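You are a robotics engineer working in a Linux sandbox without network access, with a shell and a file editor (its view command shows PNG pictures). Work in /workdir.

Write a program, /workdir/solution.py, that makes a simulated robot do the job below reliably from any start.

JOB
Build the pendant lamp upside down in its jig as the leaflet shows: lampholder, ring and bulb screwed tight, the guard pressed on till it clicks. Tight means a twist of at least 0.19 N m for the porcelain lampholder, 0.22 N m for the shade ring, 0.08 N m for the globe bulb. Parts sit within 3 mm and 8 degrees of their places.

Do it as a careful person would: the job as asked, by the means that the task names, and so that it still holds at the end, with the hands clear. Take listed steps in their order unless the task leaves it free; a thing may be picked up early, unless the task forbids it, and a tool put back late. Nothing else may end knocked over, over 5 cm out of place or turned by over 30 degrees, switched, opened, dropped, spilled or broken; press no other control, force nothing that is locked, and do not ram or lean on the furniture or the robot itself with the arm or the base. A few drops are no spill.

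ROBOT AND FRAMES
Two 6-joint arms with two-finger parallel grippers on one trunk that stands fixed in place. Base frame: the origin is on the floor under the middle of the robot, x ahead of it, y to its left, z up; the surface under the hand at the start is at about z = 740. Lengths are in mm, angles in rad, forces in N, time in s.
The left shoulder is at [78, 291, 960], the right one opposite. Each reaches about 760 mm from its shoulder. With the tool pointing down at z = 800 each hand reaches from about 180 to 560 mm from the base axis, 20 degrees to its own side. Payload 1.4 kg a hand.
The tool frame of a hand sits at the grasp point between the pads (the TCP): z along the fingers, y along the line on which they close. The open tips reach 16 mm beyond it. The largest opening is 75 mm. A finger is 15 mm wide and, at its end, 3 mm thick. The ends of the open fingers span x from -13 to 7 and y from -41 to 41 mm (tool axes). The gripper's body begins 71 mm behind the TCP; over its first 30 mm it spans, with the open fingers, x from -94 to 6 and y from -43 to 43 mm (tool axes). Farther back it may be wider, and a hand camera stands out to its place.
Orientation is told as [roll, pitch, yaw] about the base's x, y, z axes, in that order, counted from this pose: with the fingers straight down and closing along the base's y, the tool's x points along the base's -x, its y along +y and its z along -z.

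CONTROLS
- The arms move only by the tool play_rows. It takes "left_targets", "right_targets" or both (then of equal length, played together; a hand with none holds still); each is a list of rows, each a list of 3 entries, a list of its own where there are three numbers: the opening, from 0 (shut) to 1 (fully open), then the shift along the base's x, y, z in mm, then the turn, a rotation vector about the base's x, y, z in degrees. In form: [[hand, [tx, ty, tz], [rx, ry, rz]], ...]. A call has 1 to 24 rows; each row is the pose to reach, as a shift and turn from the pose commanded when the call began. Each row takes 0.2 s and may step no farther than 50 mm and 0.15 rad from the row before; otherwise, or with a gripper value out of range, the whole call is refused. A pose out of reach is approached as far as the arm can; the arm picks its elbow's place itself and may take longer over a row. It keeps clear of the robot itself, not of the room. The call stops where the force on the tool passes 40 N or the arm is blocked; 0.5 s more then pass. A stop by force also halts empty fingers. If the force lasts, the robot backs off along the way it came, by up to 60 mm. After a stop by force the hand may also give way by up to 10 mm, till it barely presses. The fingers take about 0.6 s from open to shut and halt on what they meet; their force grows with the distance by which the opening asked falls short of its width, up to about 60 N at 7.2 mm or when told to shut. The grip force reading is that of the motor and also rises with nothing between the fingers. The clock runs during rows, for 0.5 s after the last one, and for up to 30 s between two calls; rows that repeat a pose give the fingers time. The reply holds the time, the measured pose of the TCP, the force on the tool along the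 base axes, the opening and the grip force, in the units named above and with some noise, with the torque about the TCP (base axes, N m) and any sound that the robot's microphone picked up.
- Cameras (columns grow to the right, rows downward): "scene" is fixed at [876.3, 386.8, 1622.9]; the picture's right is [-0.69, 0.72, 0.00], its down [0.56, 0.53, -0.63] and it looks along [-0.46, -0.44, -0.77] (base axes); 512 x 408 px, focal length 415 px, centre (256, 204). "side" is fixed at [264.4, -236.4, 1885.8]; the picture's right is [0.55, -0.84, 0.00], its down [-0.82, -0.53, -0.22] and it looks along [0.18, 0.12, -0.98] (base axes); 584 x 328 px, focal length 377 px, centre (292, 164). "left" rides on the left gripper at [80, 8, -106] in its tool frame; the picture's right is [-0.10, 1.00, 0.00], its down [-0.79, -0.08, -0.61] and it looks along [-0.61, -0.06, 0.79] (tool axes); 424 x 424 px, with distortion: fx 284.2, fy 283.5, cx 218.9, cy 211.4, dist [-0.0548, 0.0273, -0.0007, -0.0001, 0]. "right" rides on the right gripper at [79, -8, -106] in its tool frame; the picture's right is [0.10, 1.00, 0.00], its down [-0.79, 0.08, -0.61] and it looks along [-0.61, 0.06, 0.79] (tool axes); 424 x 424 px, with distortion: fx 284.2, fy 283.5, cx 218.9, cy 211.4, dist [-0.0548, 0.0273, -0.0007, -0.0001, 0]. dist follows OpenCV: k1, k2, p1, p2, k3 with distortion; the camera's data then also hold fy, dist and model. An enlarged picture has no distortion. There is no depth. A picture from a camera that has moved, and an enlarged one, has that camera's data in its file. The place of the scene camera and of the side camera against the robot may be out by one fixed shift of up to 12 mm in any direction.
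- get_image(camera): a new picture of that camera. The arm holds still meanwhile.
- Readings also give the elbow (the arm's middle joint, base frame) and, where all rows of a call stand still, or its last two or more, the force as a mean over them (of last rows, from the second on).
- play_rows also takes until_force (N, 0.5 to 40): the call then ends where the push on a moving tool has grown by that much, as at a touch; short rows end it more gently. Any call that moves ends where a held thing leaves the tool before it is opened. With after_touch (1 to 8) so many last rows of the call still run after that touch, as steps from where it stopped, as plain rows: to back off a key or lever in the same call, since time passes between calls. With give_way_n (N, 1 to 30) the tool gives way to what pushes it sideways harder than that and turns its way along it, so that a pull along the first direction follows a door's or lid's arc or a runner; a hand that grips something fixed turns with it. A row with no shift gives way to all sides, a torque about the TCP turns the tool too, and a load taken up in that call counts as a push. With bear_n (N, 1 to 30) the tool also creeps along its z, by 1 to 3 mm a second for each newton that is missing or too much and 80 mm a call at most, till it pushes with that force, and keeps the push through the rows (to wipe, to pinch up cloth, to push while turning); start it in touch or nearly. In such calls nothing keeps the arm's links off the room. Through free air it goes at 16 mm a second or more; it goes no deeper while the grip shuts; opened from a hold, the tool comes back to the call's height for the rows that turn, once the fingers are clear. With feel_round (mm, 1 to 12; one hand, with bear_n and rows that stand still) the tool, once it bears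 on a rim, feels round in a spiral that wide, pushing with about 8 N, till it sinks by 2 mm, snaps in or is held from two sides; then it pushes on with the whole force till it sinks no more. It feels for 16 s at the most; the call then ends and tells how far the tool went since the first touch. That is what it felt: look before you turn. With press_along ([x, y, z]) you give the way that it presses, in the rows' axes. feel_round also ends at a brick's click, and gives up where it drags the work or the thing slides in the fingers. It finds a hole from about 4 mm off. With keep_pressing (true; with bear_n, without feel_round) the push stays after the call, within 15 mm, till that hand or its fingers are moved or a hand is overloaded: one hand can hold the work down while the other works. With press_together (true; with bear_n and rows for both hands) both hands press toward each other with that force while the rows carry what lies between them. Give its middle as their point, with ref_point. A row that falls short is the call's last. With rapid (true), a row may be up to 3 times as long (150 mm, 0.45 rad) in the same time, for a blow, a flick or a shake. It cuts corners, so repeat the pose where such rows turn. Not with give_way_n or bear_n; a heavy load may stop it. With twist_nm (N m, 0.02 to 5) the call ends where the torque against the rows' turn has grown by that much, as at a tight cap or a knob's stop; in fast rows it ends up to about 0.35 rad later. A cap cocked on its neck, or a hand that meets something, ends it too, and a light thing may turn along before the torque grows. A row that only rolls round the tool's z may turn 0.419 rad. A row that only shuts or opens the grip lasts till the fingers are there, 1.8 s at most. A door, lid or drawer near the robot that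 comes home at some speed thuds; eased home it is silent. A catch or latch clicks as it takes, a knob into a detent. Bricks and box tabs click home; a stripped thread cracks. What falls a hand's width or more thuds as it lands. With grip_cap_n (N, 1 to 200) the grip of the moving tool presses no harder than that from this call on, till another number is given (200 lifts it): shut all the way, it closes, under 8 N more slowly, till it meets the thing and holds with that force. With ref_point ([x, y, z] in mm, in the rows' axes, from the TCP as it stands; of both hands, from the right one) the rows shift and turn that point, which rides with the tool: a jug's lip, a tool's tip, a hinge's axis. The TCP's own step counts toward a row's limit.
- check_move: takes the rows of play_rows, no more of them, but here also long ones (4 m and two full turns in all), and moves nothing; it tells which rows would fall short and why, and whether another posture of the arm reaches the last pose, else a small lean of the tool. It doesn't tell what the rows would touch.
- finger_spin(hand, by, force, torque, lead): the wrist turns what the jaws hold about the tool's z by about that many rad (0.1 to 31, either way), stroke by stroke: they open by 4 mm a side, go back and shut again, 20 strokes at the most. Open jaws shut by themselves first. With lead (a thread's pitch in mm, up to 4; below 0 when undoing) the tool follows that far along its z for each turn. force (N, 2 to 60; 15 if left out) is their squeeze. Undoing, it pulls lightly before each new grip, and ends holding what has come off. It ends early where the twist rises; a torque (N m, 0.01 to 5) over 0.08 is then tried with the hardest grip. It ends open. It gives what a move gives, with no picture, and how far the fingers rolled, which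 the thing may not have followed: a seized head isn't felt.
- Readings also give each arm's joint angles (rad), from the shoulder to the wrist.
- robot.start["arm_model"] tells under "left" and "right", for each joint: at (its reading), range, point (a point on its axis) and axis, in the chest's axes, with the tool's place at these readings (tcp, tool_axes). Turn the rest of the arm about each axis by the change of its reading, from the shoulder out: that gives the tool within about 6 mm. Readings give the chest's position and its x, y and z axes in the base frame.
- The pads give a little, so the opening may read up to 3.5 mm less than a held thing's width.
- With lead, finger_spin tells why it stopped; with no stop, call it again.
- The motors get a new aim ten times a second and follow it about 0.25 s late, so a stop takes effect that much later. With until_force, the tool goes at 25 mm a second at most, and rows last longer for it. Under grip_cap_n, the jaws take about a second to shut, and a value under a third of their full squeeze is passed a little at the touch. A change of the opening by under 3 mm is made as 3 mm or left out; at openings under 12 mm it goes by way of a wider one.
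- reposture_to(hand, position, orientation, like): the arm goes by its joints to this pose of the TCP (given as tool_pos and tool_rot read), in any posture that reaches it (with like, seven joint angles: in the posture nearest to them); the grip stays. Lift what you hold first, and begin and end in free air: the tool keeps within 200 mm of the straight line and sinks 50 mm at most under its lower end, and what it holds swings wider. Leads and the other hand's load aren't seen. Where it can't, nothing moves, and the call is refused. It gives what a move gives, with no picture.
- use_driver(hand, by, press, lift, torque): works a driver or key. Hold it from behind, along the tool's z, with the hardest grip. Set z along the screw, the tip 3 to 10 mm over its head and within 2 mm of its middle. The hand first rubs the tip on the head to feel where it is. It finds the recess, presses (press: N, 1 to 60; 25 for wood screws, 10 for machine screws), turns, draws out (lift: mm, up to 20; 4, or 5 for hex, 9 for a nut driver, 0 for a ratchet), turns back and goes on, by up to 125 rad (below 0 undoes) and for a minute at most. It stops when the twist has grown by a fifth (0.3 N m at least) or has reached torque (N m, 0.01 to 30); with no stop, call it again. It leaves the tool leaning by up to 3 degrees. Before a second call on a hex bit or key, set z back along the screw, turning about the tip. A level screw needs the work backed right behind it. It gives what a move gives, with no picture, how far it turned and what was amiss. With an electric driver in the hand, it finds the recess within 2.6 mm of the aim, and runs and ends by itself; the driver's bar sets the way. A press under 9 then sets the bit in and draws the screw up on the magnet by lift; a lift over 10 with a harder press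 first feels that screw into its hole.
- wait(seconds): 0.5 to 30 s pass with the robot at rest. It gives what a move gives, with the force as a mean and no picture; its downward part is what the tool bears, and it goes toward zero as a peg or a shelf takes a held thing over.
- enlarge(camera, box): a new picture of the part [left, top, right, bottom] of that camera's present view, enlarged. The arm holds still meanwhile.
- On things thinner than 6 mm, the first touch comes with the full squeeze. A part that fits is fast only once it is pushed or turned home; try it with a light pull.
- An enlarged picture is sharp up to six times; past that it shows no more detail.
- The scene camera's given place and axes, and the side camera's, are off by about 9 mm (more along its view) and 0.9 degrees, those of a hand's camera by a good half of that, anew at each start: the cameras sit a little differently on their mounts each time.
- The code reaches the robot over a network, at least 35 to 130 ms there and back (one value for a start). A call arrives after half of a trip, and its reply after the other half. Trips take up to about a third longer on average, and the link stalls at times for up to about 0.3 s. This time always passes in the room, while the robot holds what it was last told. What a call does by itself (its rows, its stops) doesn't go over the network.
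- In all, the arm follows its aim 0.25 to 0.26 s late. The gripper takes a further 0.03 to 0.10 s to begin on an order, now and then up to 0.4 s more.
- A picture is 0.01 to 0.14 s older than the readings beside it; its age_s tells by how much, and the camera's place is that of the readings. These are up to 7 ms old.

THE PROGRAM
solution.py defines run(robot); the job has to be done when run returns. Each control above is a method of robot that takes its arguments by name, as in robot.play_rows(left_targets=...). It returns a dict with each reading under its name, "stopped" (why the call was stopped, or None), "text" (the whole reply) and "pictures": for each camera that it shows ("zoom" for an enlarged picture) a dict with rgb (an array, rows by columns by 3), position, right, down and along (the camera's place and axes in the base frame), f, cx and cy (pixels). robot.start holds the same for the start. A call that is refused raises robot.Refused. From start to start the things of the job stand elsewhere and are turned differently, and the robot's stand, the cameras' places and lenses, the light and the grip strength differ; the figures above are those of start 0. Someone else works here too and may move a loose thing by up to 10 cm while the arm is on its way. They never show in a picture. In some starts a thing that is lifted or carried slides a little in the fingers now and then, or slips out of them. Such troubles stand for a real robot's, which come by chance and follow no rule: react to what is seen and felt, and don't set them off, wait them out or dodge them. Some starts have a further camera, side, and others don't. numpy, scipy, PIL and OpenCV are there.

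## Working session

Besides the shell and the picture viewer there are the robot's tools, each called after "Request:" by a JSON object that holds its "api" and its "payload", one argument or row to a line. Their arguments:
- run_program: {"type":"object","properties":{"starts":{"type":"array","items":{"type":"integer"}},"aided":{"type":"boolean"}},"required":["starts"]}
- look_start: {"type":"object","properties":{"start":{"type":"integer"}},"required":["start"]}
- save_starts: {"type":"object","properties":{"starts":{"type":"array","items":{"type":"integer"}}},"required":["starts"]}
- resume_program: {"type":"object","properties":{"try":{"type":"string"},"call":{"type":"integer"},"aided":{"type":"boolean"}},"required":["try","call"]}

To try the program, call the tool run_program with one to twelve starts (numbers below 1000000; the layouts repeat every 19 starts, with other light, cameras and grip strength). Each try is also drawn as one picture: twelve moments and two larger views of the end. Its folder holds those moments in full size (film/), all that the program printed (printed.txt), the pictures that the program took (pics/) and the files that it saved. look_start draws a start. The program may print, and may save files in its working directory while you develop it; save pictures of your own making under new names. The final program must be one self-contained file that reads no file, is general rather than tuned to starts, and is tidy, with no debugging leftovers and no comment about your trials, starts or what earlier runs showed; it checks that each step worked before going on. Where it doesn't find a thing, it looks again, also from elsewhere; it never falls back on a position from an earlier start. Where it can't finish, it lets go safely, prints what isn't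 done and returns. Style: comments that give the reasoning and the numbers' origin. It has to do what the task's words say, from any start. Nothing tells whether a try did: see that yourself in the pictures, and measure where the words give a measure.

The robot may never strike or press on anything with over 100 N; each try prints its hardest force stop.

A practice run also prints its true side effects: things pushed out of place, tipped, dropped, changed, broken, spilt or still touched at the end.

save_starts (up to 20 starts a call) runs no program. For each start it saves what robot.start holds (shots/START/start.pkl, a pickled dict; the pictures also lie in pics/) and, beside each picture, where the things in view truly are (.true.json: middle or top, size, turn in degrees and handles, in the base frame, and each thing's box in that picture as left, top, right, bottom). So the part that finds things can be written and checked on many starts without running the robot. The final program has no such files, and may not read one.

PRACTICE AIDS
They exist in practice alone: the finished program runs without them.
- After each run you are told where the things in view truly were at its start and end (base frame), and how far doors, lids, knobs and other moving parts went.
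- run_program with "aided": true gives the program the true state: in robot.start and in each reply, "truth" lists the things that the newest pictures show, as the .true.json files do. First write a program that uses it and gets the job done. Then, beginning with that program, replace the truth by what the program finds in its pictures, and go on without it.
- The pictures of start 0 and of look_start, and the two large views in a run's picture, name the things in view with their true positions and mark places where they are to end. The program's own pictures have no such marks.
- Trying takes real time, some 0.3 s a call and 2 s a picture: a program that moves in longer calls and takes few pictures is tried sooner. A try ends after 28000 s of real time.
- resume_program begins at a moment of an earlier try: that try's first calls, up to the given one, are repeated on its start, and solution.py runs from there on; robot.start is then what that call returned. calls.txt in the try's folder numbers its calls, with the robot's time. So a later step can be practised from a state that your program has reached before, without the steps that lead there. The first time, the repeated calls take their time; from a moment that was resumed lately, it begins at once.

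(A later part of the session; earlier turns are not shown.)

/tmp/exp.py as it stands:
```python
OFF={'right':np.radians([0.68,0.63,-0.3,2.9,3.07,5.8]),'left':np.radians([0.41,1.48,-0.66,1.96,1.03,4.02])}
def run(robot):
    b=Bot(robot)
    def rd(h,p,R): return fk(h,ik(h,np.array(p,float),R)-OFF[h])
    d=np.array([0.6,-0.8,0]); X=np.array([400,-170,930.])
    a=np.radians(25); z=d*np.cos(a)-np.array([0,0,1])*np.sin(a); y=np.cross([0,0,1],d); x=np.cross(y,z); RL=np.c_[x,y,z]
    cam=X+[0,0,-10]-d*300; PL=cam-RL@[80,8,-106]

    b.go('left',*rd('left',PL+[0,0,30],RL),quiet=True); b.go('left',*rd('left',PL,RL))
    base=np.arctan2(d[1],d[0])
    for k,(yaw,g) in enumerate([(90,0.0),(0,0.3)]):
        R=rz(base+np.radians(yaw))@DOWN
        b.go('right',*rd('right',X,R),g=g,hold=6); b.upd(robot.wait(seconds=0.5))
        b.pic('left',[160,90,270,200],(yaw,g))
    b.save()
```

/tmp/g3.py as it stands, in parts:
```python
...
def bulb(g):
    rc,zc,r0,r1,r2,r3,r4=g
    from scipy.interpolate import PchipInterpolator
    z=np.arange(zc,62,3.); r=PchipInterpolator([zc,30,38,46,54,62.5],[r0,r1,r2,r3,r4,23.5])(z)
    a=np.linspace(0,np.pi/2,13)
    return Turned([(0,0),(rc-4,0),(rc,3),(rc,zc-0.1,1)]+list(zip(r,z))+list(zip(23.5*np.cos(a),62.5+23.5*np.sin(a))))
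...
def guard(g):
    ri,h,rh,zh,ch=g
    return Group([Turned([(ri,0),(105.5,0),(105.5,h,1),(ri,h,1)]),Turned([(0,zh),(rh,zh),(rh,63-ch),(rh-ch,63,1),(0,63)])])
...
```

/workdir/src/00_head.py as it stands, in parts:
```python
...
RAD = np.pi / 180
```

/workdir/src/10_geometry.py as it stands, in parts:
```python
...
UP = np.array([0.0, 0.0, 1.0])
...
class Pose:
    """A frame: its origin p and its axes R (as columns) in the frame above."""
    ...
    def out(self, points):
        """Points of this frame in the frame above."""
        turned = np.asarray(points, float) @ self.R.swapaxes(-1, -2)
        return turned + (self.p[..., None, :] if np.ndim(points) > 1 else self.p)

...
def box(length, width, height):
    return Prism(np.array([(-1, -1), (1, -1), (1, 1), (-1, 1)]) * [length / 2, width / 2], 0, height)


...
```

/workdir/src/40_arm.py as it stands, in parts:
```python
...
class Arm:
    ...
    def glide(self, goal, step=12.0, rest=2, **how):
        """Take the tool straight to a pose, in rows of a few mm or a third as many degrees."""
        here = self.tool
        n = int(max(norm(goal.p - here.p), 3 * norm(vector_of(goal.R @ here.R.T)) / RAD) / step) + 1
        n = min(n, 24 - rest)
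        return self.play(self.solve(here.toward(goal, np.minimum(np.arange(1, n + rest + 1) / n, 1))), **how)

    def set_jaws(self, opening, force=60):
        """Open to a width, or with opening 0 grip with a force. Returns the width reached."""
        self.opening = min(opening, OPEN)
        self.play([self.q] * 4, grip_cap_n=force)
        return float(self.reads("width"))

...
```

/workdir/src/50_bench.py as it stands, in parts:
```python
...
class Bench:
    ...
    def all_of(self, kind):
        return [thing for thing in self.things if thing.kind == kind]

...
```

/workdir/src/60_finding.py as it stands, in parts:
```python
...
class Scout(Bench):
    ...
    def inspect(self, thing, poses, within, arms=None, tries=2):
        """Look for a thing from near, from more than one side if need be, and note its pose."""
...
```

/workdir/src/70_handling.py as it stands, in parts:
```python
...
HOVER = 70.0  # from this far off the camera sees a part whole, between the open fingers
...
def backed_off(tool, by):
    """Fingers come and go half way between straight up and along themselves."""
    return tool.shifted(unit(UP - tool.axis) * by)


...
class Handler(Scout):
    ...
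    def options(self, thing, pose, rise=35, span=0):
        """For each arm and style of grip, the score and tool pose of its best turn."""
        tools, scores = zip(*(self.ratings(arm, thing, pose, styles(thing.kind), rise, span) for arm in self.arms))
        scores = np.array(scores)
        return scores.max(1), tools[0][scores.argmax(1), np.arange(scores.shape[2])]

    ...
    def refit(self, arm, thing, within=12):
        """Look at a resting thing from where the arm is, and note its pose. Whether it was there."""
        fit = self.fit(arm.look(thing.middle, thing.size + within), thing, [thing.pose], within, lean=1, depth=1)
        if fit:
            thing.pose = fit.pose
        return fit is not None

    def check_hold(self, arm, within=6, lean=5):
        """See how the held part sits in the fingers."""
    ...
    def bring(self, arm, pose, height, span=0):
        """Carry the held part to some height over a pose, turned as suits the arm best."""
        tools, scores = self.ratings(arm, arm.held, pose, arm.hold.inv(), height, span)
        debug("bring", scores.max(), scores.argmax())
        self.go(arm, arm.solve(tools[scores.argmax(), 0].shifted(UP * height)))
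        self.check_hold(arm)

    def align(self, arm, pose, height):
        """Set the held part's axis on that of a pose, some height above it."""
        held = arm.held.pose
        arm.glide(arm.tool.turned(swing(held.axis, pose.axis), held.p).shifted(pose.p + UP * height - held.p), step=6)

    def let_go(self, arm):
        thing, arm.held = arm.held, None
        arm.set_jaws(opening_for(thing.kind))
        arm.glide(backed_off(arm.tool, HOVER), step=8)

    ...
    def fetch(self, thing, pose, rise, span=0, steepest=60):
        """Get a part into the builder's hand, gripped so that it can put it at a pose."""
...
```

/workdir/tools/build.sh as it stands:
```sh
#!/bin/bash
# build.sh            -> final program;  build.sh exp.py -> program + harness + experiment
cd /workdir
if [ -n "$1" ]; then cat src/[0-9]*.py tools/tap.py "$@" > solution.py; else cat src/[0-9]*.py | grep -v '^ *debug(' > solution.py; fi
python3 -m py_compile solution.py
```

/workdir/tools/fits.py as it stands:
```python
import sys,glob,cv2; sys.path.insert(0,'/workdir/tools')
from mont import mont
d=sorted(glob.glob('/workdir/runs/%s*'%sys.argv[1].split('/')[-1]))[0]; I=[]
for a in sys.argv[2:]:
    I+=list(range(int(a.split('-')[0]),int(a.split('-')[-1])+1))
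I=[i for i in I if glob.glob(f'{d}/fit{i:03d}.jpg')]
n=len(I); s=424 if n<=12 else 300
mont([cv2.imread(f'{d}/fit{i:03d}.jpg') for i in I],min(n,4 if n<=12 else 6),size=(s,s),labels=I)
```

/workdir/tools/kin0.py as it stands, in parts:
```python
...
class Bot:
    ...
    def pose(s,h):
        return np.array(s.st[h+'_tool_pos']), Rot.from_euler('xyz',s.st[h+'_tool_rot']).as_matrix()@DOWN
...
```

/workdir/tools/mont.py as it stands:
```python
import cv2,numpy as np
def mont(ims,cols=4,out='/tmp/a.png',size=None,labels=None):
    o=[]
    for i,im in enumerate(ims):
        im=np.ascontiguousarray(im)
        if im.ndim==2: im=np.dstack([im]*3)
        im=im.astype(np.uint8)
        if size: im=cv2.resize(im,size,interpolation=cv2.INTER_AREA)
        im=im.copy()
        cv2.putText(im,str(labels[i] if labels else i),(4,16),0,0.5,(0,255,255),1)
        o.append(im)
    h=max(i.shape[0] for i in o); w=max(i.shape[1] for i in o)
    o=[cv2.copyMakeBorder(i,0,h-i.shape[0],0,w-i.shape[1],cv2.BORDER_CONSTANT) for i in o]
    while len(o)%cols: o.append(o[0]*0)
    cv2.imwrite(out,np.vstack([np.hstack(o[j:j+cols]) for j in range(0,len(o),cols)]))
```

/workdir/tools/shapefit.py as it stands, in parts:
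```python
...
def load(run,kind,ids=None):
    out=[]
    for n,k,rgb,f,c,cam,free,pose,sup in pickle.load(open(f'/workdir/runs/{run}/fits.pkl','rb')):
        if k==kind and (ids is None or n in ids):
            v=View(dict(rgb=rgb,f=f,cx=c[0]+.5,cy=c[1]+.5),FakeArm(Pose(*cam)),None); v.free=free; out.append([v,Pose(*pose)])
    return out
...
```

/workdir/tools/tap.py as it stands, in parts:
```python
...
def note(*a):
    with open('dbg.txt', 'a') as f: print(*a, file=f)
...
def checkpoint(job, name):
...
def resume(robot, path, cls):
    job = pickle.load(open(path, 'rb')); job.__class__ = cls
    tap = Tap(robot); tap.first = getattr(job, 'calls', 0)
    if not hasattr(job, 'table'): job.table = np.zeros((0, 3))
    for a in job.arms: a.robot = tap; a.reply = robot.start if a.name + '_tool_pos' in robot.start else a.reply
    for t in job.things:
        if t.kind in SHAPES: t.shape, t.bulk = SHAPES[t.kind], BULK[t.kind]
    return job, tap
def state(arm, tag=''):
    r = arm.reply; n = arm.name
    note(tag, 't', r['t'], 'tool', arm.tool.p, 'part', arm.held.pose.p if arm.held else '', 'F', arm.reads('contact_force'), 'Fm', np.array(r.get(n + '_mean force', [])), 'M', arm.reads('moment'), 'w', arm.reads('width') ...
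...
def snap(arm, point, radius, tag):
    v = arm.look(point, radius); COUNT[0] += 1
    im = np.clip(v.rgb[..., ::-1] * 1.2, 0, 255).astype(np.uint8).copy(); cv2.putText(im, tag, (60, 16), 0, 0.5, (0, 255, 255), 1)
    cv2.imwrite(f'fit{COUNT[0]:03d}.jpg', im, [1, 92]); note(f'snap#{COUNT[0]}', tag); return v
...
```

```bash
cd /workdir && cat runs/029_start19/dbg.txt; python3 tools/fits.py 029 1-8
```

```text
120 [ 0.4  0.   0.8  1.   1.  -0.8  0.8  0.3 -3.1 -4.4 -3.5 -1.3 -1.6 -2.4 -2.8 -3.2 -3.3]
150 [-0.2 -0.3 -0.2 -0.3 -0.5 -0.8 -1.1 -2.4 -3.9 -4.6 -4.9 -1.3 -1.7 -2.4 -2.8 -3.9 -4.8]
180 [-0.8 -0.6 -1.2 -1.4 -1.7 -0.8 -2.2 -3.  -4.  -4.9 -5.5 -1.3 -1.7 -2.4 -2.8 -4.  -5.2]
fit#1 right bulb 0.86 144 [ 505.7 -225.   847.6] [-6.9  1.5 56.9]
0 w45.1 M0 0.00 | -29d 0.06 [-0.8  0.8 -1. ] ; -60d 0.10 [-1.7  1.9 -0.8] ; -90d 0.06 [-2.   3.5 -1.1] ; -120d 0.04 [-1.7  5.4 -0.5] ;
fit#2 right bulb 0.94 163 [ 505.8 -221.3  846.1] [ 0.2  0.5 57.3]
1 w45.9 M0 0.00 | -30d 0.04 [-1.4  1.4  0. ] ; -60d 0.04 [-1.8  2.1 -0.3] ; -90d 0.05 [-1.6  3.4 -0.4] ; -120d 0.08 [-1.1  3.9 -0.4] ;
fit#3 right bulb 0.8 153 [ 504.8 -226.6  845.1] [ 1.4  4.5 57.1]
2 w44.8 M0 -0.02 | -30d 0.06 [-0.6  0.6 -0.8] ; -60d 0.04 [-1.8  1.2 -0.9] ; -90d 0.05 [-3.1  2.8 -1.1] ; -120d 0.04 [-2.2  5.1 -0.4] ;
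fit#4 right bulb 0.85 161 [ 503.5 -227.3  844. ] [ 2.7  5.4 57. ]
3 w45.4 M0 0.00 | -29d 0.08 [ 0.1 -0.  -0.6] ; -60d 0.02 [-1.3  1.7 -0.3] ; -90d 0.05 [-2.8  3.3 -0.3] ; -120d 0.06 [-2.5  4.6 -0.7] ;
fit#5 right bulb 0.78 155 [ 505.5 -227.7  842.6] [ 1.4  4.7 57.1]
4 w45.9 M0 -0.03 | -30d 0.04 [ 0.2  0.6 -0.9] ; -60d 0.10 [-1.5  1.5 -0.4] ; -91d 0.04 [-3.   2.9 -0.8] ; -120d 0.06 [-2.7  5.3 -0.7] ;
fit#6 right bulb 0.93 147 [ 506.7 -223.3  841.8] [ 0.   0.2 57.3]
5 w44.8 M0 0.01 | -30d 0.05 [ 0.1  0.5 -0.2] ; -60d 0.07 [-1.3  2.1 -0.3] ; -90d 0.00 [-1.4  2.9 -0.5] ; -120d 0.17 [-1.4  4.1 -0.7] ;
fit#7 right bulb 0.96 134 [ 506.4 -223.2  840.2] [-0.1 -0.1 57.3]
6 w45.1 M0 -0.02 | -26d 0.71 [ 2.8  1.8 -0.7] ;
CHECKPOINT bulb_turned after call 629
```

View /tmp/a.png

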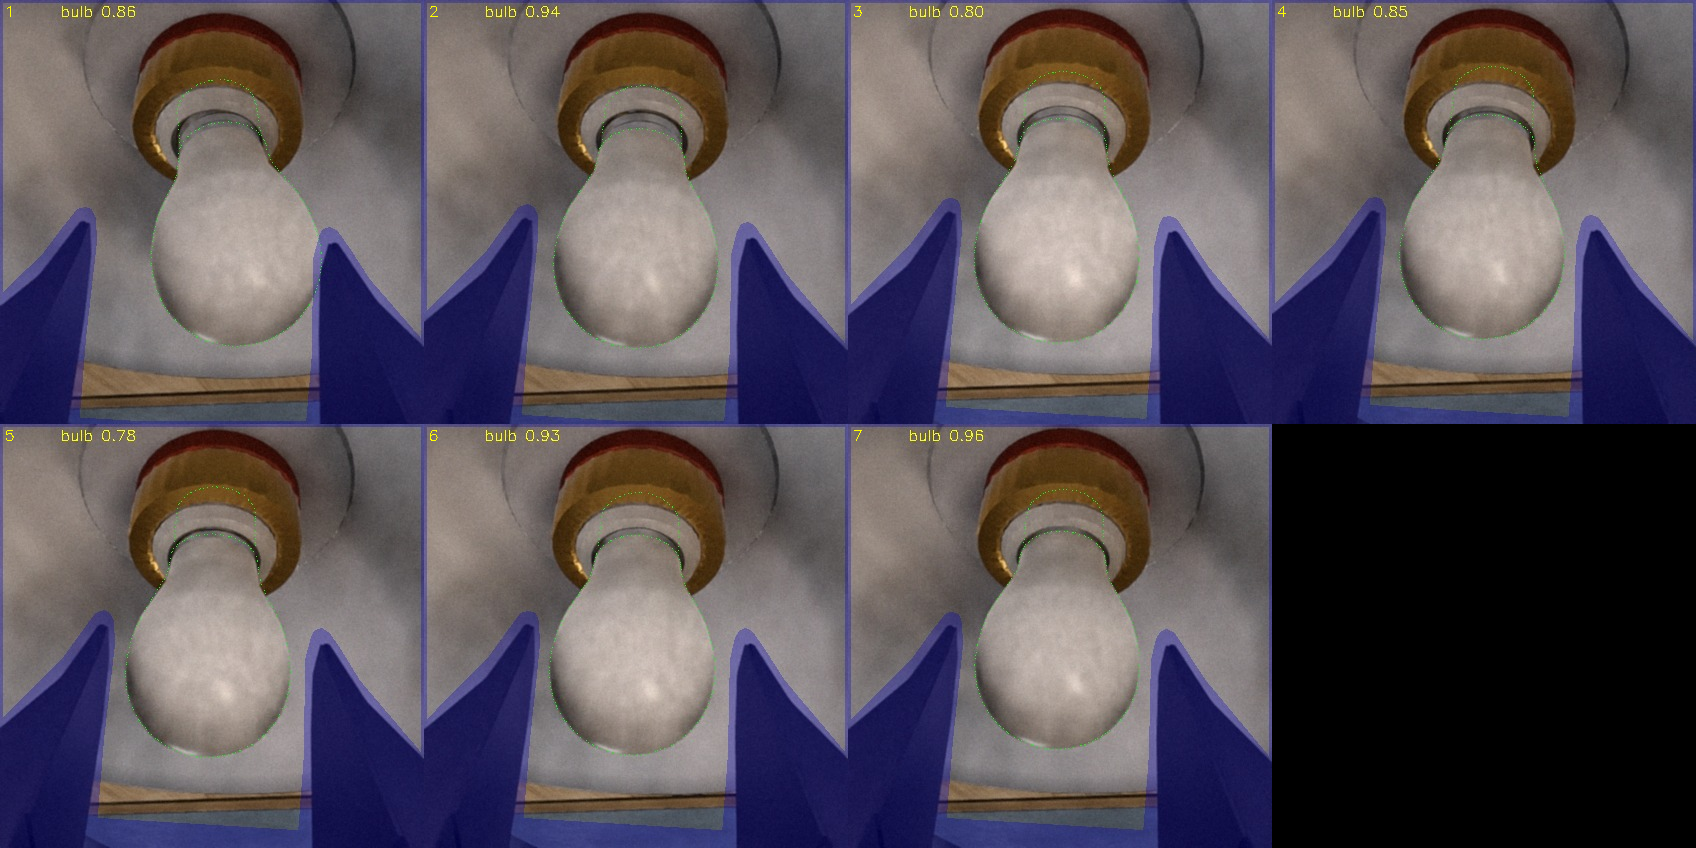

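```bash
cd /workdir
cat > exp/e13.py <<'EOF'
def lower(job, arm, pose, heights):
    for h in heights:
        job.align(arm, pose, h); state(arm, f'h{h} {arm.held.pose.p - pose.p} {arm.held.pose.axis / RAD}')
@guarded
def run(robot, box):
    job, tap = resume(robot, '/workdir/runs/029_start19/state_bulb_turned.pkl', Handler); box.append(tap)
    np.set_printoptions(precision=1)
    arm = job.builder; shade = job.all_of('shade')[0]; bulb = job.all_of('bulb')[0]; guard = job.all_of('guard')[0]
    bulb.pose = Pose([505.5, -223, 841])
    arm.set_jaws(69); arm.glide(backed_off(arm.tool, HOVER), step=8)
    job.inspect(shade, [shade.pose], 10, [arm]); note(shade.pose.p, shade.pose.axis / RAD)
    seat = Pose(shade.pose.out(UP * (75 - 8.2)))
    note(job.options(guard, seat, 45)[0], job.options(guard, guard.pose)[0])
    job.fetch(guard, seat, 45)
    job.bring(arm, seat, 45); job.refit(arm, shade); seat = Pose(shade.pose.out(UP * (75 - 8.2)))
    lower(job, arm, seat, (32, 24)); job.check_hold(arm); checkpoint(job, 'guard_above'); lower(job, arm, seat, (16, 8)); snap(arm, guard.middle, 130, 'h8')
    for f in (3, 8, 14, 20, 28):
        arm.glide(arm.tool, rest=6, bear_n=f, press_along=[0, 0, -1]); state(arm, f'f{f} {arm.held.pose.p - seat.p} {arm.held.pose.axis / RAD}')
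    snap(arm, guard.middle, 130, 'pressed')
    job.let_go(arm); job.refit(arm, guard)
    checkpoint(job, 'guard_on')
EOF
tools/build.sh exp/e13.py
```

```text
(no output)
```

Request:
{"api": "resume_program", "payload": {
  "try": "029_start19",
  "call": 629
}}

```text
start 19: the program ran to its end; ended at 1285 s after 32 calls; force stops 0; side effects: none; picture: runs/030_start19/film.png
truly, at the start (base frame, mm): socket cup middle [639.0, -94.0, 770.0], turned 78.0 degrees; shade gasket middle [409.0, -232.0, 744.0], turned 119.0 degrees; dome shade middle [618.0, 181.0, 777.0], turned 174.0 degrees; shade gasket middle [363.0, -524.0, 744.0], turned -69.0 degrees; porcelain lampholder middle [445.0, 287.0, 769.0], turned 33.0 degrees; shade ring middle [354.0, -641.0, 747.0], turned -98.0 degrees; globe bulb middle [464.0, -32.0, 759.0], turned 37.0 degrees; wire guard middle [533.0, -555.0, 771.0], turned -175.0 degrees; parts block middle [355.0, 30.0, 755.0], turned -90.0 degrees
truly, at the end (base frame, mm): socket cup middle [510.0, -220.0, 792.0], turned 28.0 degrees; dome shade middle [511.0, -221.0, 873.0], turned 168.0 degrees; shade gasket middle [510.0, -220.0, 842.0], turned -78.0 degrees; porcelain lampholder middle [510.0, -220.0, 835.0], turned 25.0 degrees; shade ring middle [510.0, -220.0, 853.0], turned -72.0 degrees; globe bulb middle [510.0, -220.0, 883.0], turned -96.0 degrees; wire guard middle [511.0, -221.0, 934.0], turned -170.0 degrees; lamp leaflet middle [831.0, -209.0, 873.0], turned -94.0 degrees; parts block middle [355.0, 30.0, 755.0], turned -90.0 degrees; oak floor sample middle [350.0, 820.0, 748.0], turned -98.0 degrees
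```

```bash
cd /workdir && cat runs/030_start19/dbg.txt; python3 tools/fits.py 030 1-12
```

```text
fit#1 right shade 0.82 320 [ 507.  -222.8  833.8] [-0.4 -0.3 57.3]
[ 507.  -222.8  833.8] [-0.4 -0.3 57.3]
[[-0.6 -0.6 -0.6 -0.6 -0.6 -0.6]
 [ 0.6  0.3  0.6 -0.7 -0.9  0.6]] [[-0.6 -0.6 -0.6 -0.6 -0.6 -0.6]
 [ 0.6  0.7  0.6 -0.6 -0.4  0.6]]
hop guard right 30 1.4 None
fit#2 right guard 0.81 331 [ 526.9 -559.4  740.8] [ 0.   0.4 57.3]
fit#3 right guard 0.74 325 [ 527.3 -558.7  741.4] [ 0.   0.4 57.3]
grip guard 24.6 59.8 [ 0.1 -0.7 -0. ]
fit#4 right guard 0.9 316 [ 524.6 -557.1  773.1] [ 0.4  0.1 57.3]
hold guard [1.7 0.5 8.8] [1.1 0.7 8.9] [-0.1 -0.  57.3]
bring 0.5944271909999159 0
fit#5 right guard 0.89 325 [ 504.9 -223.8  946. ] [ 0.6  0.2 57.3]
hold guard [1.7 0.8 8.4] [1.7 0.5 8.8] [-0.   0.  57.3]
fit#6 right shade 0.9 126 [ 506.7 -225.3  834.5] [-0.7 -0.2 57.3]
h32 [ 0.7 -0.5 32.4] [-0.2 -0.1 57.3] t 1265.7 tool [ 503.6 -227.   997.8] part [ 506.6 -226.   933.7] F [ 2.5  0.2 -0.5] Fm [5.2 1.4 1.2] M [-0. -0. -0.] w 24.6 59.6 stop None 
h24 [ 0.  -0.1 23.9] [-0.1  0.2 57.3] t 1267.1 tool [ 503.1 -226.2  989.3] part [ 505.9 -225.7  925.2] F [2.8 1.  0.1] Fm [4.  0.7 0.3] M [0. 0. 0.] w 24.6 60.0 stop None 
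fit#7 right guard 0.86 328 [ 505.9 -225.8  925.3] [ 0.   0.3 57.3]
hold guard [1.6 0.7 8.3] [1.7 0.8 8.4] [ 0.1  0.1 57.3]
CHECKPOINT guard_above after call 649
h16 [-0.2 -0.3 15.3] [-0.1  0.2 57.3] t 1269.0 tool [ 502.7 -226.3  980.6] part [ 505.6 -225.8  916.6] F [ 4.3  0.8 -0.2] Fm [5.5 1.  0.6] M [-0.  0.  0.] w 24.6 59.7 stop None 
h8 [-0.1 -0.9  9.1] [ 0.1  0.2 57.3] t 1270.4 tool [ 503.1 -226.9  974.4] part [ 505.8 -226.5  910.4] F [1.7 0.6 0.1] Fm [2.2 0.7 1. ] M [0. 0. 0.] w 24.6 59.7 stop None 
snap#8 h8
f3 [ 1.1 -0.   2. ] [-0.2 -0.2 57.3] t 1272.5 tool [ 504.  -226.5  967.2] part [ 507.  -225.6  903.3] F [-3.8  1.4  0.4] Fm [1.1 1.  3. ] M [-0.1 -0.  -0. ] w 24.6 59.7 stop None 
f8 [2.2 0.1 0.1] [-0.9 -0.2 57.3] t 1274.5 tool [ 504.2 -226.4  965.4] part [ 508.1 -225.4  901.4] F [-2.5  1.1 10.3] Fm [-1.9  0.7  9.2] M [-0.2  0.2 -0. ] w 24.6 60.3 stop None 
f14 [ 2.9  0.2 -0.4] [-1.1 -0.2 57.3] t 1276.5 tool [ 504.7 -226.3  964.9] part [ 508.8 -225.3  900.9] F [-1.7 -0.3 14.1] Fm [-2.2  0.7 14.6] M [-0.2  0.2 -0.1] w 24.6 59.8 stop None 
f20 [ 4.3  0.5 -2.2] [-1.7 -0.3 57.3] t 1278.5 tool [ 505.5 -226.1  963. ] part [ 510.2 -225.1  899.1] F [-6.3  0.4 18.3] Fm [-4.6  0.2 18.9] M [-0.1  0.2  0. ] w 24.6 59.5 stop None heard: snap
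f28 [ 8.7  0.3 -8.2] [-2.8 -0.2 57.2] t 1280.5 tool [ 508.6 -226.2  956.9] part [ 514.6 -225.2  893.1] F [-11.5  -0.8  25.5] Fm [-9.1 -0.4 24.4] M [-0.1  0.1  0. ] w 24.6 59.6 stop None 
snap#9 pressed
fit#10 right guard 0.56 207 [ 515.  -229.1  894.2] [-2.1 -0.8 57.3]
CHECKPOINT guard_on after call 661
```

View /tmp/a.png

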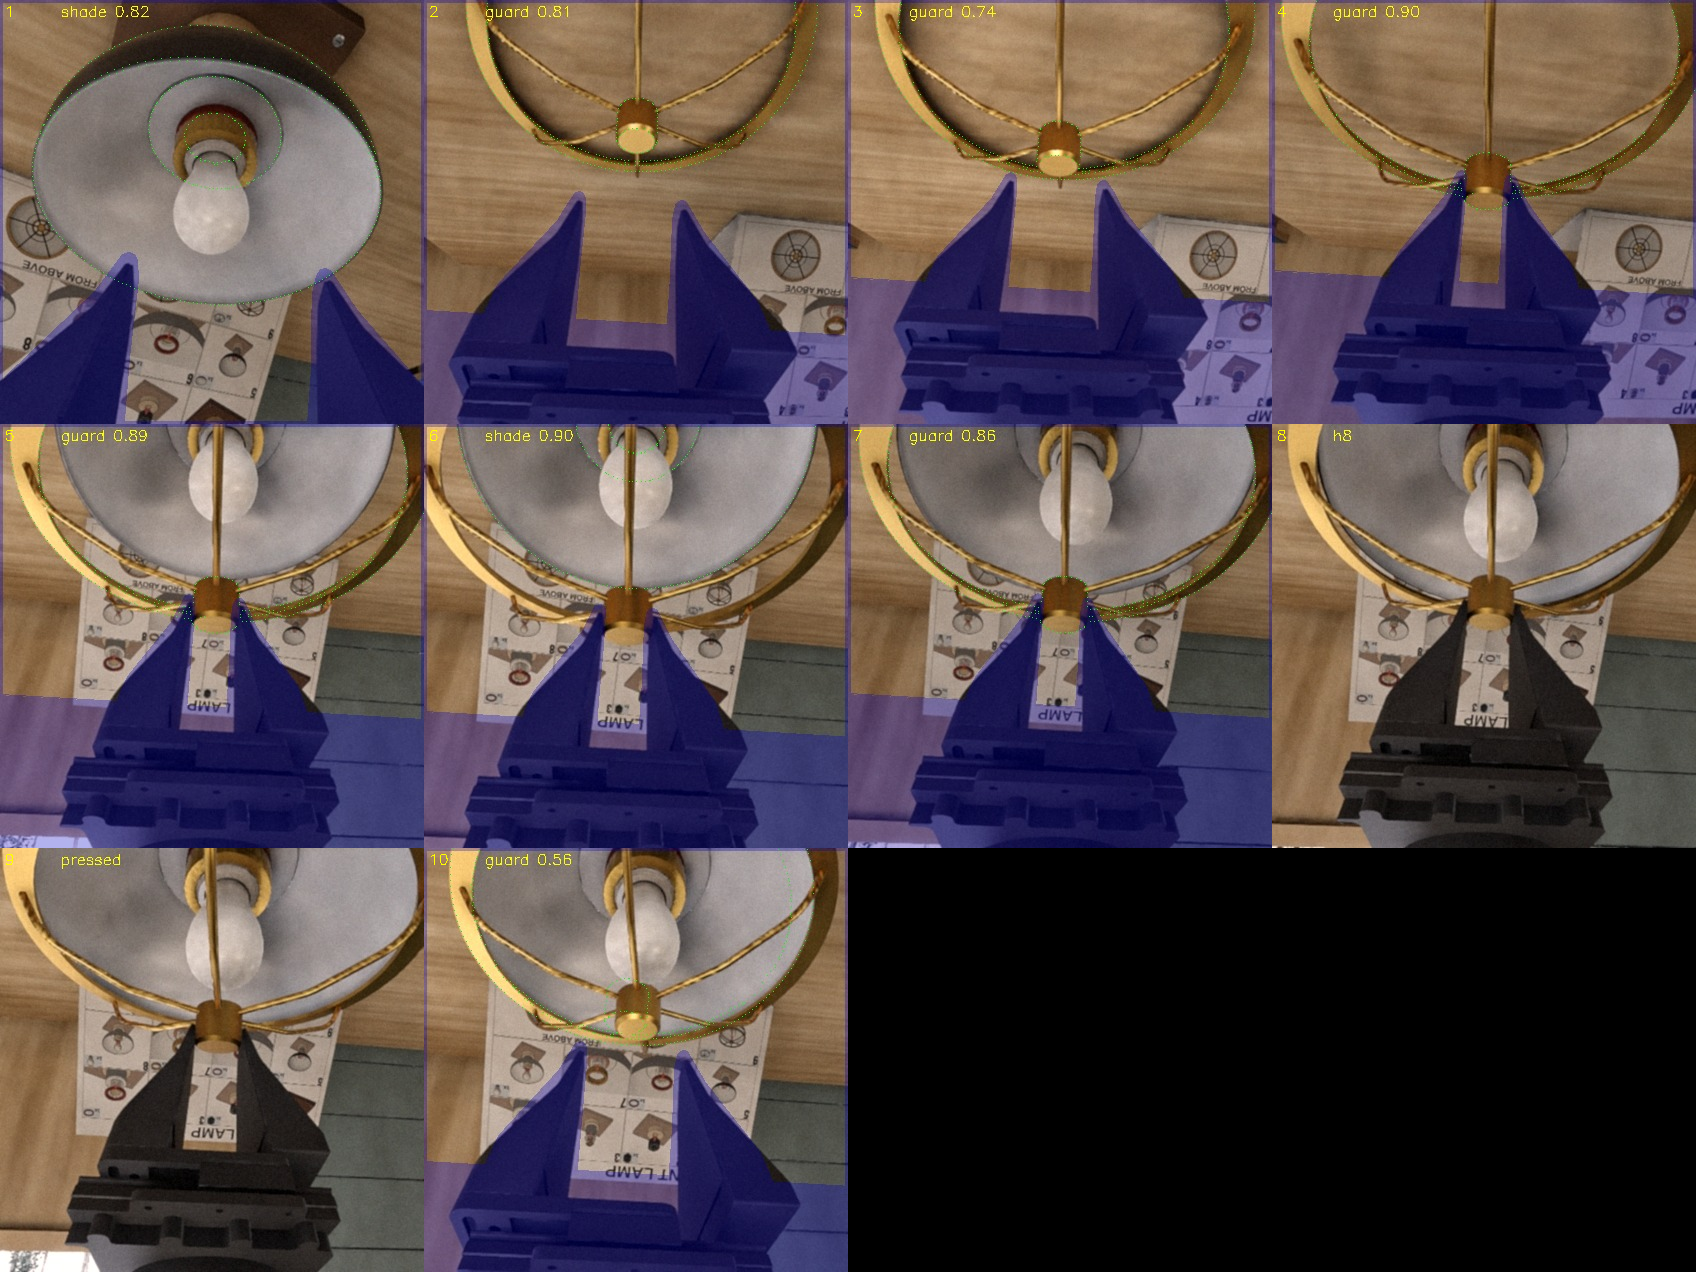

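```bash
cd /workdir
python3 - <<'EOF'
import pickle
log = pickle.load(open('runs/030_start19/log.pkl','rb'))
for n,k,r in log:
    if 'snap' in r['text']: print([ (a, r[a]) for a in r if not a.startswith(('left','right','chest','text'))])
EOF
cat exp/e1.py exp/e2.py exp/e4.py; grep -h . runs/016_start19/dbg.txt | tail -22 | cut -c1-260
```

```text
[('stopped', None), ('t', 1278.5), ('heard', 'snap'), ('pictures', {})]
@guarded
def run(robot, box):
    job, tap = resume(robot, '/workdir/runs/012_start19/state_seen.pkl', Handler); box.append(tap)
    cup = job.all_of('cup')[0]
    seat = job.jig.pose * Pose([0, 0, BOSS_TOP - 20])
    goal = job.options(cup, seat.shifted(UP * 1))[0]; note(goal)
    arm, tool, place = job.next_hop(cup, goal)
    job.take(cup, arm, tool); state(arm, 'gripped'); job.lift(arm)
    job.bring(arm, seat, 45)
    job.refit(arm, job.jig); seat = job.jig.pose * Pose([0, 0, BOSS_TOP - 20])
    job.align(arm, seat, 26); job.check_hold(arm); job.align(arm, seat, 24); state(arm, 'above')
    snap(arm, seat.p + UP * 22, 35, 'above')
    checkpoint(job, 'above')
    arm.glide(arm.tool.shifted(-UP * 12), step=1.5, rest=0, until_force=6); state(arm, 'touch')
    arm.reply = tap.wait(seconds=1); state(arm, 'wait'); note(arm.reply['text'])
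    snap(arm, seat.p + UP * 22, 35, 'touch')
    for k in range(8):
        arm.glide(arm.tool.turned(rot_z(-9 * RAD), cup.pose.p), step=4, rest=0, bear_n=5, press_along=[0, 0, -1], twist_nm=0.3); state(arm, f'turn{k}')
    snap(arm, seat.p + UP * 22, 35, 'end')
@guarded
def run(robot, box):
    job, tap = resume(robot, '/workdir/runs/013_start19/state_above.pkl', Handler); box.append(tap)
    arm = job.builder; cup = arm.held
    for k in range(8):
        arm.glide(arm.tool.turned(rot_z(-9 * RAD), cup.pose.p), step=4, rest=0, bear_n=5, press_along=[0, 0, -1], twist_nm=0.3); state(arm, f'turn{k}')
        if cup.pose.p[2] < 772: break
    arm.glide(arm.tool, rest=4, bear_n=8, press_along=[0, 0, -1]); state(arm, 'home')
    job.let_go(arm); job.refit(arm, cup)
    holder = job.all_of('lampholder')[0]
    seat = Pose(cup.pose.p + UP * (60 - 15.5))
    note(job.options(holder, seat, 45, 120)[0])
    arm = job.fetch(holder, seat, 45, 120)
    job.bring(arm, seat, 45, 120)
    job.refit(arm, cup); seat = Pose(cup.pose.p + UP * (60 - 15.5))
    job.align(arm, seat, 21); job.check_hold(arm); job.align(arm, seat, 19); state(arm, 'above')
    snap(arm, seat.p + UP * 22, 40, 'above')
    checkpoint(job, 'holder_above')
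    arm.glide(arm.tool, rest=6, bear_n=5, press_along=[0, 0, -1]); state(arm, 'touch')
    snap(arm, seat.p + UP * 22, 40, 'touch')
    for k in range(6):
        arm.glide(arm.tool.turned(rot_z(-20 * RAD), holder.pose.p), step=12, rest=0, bear_n=5, press_along=[0, 0, -1], twist_nm=0.3); state(arm, f'turn{k}')
    snap(arm, seat.p + UP * 22, 40, 'end')
def overload(job, arm, thing, axis, n=16, step=5):
    arm.held = thing; R0 = arm.tool.R
    for k in range(n):
        arm.play(arm.solve(arm.tool.turned(rot_z(-np.minimum(np.arange(1, 6) / 3, 1) * step * RAD), axis)))
        note(k, f'{vector_of(arm.tool.R @ R0.T)[2] / RAD:.1f}d', arm.reads("moment"), arm.reads('mean force'), thing.pose.p - axis, extra(arm.reply), arm.reply['stopped'])
@guarded
def run(robot, box):
    job, tap = resume(robot, '/workdir/runs/015_start19/state_holder_in.pkl', Handler); box.append(tap)
    arm = job.builder; holder = job.all_of('lampholder')[0]; cup = job.all_of('cup')[0]
    holder.pose = Pose([505.8, -222.8, 811.4]); axis = holder.pose.p - UP * 6
    turn_test(job, arm, holder, axis, 60, 12, step=20, stop=0.2)
    checkpoint(job, 'holder_tight')
    overload(job, arm, holder, axis)
2 -10.9d [ 0.66 -0.81  1.57] [-6.71 -6.19 -0.22] [-0.33 -3.27  2.2 ]  None
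3 -17.0d [ 0.46 -0.53  1.28] [-6.84 -5.27 -0.02] [-1.19 -1.4   2.15]  None
4 -22.9d [ 0.31 -0.33  0.97] [-7.44 -4.21  0.02] [-2.   -0.24  1.83]  None
5 -27.9d [0.1  0.01 0.74] [-5.99 -2.67 -0.06] [-2.04  0.01  1.56]  None
6 -33.3d [ 0.38 -0.5   0.89] [-7.54 -3.35 -0.1 ] [-1.99  1.14  1.64]  None
7 -37.3d [ 0.3  -1.08  1.3 ] [-10.32  -4.63  -0.29] [-1.97 -0.28  1.76]  None
8 -40.1d [ 0.4  -0.93  1.71] [-9.41 -4.01 -0.43] [-2.59 -1.28  1.87]  None
9 -42.3d [ 0.48 -1.42  1.92] [-3.26  0.66 -0.04] [-2.15 -1.63  1.86]  None
Traceback (most recent call last):
  File "solution.py", line 1332, in run
    try: f(robot, box)
         ~^^^^^^^^^^^^
  File "solution.py", line 1370, in run
    overload(job, arm, holder, axis)
    ~~~~~~~~^^^^^^^^^^^^^^^^^^^^^^^^
  File "solution.py", line 1362, in overload
    note(k, f'{vector_of(arm.tool.R @ R0.T)[2] / RAD:.1f}d', arm.reads("moment"), arm.reads('mean force'), thing.pose.p - axis, extra(arm.reply), arm.reply['stopped'])
                                                                                  ~~~~~~~~~^^^^^^^^^^^^^^
  File "solution.py", line 629, in reads
    return np.array(self.reply[f"{self.name}_{what}"])
                    ~~~~~~~~~~^^^^^^^^^^^^^^^^^^^^^^^
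KeyError: 'right_mean force'
```

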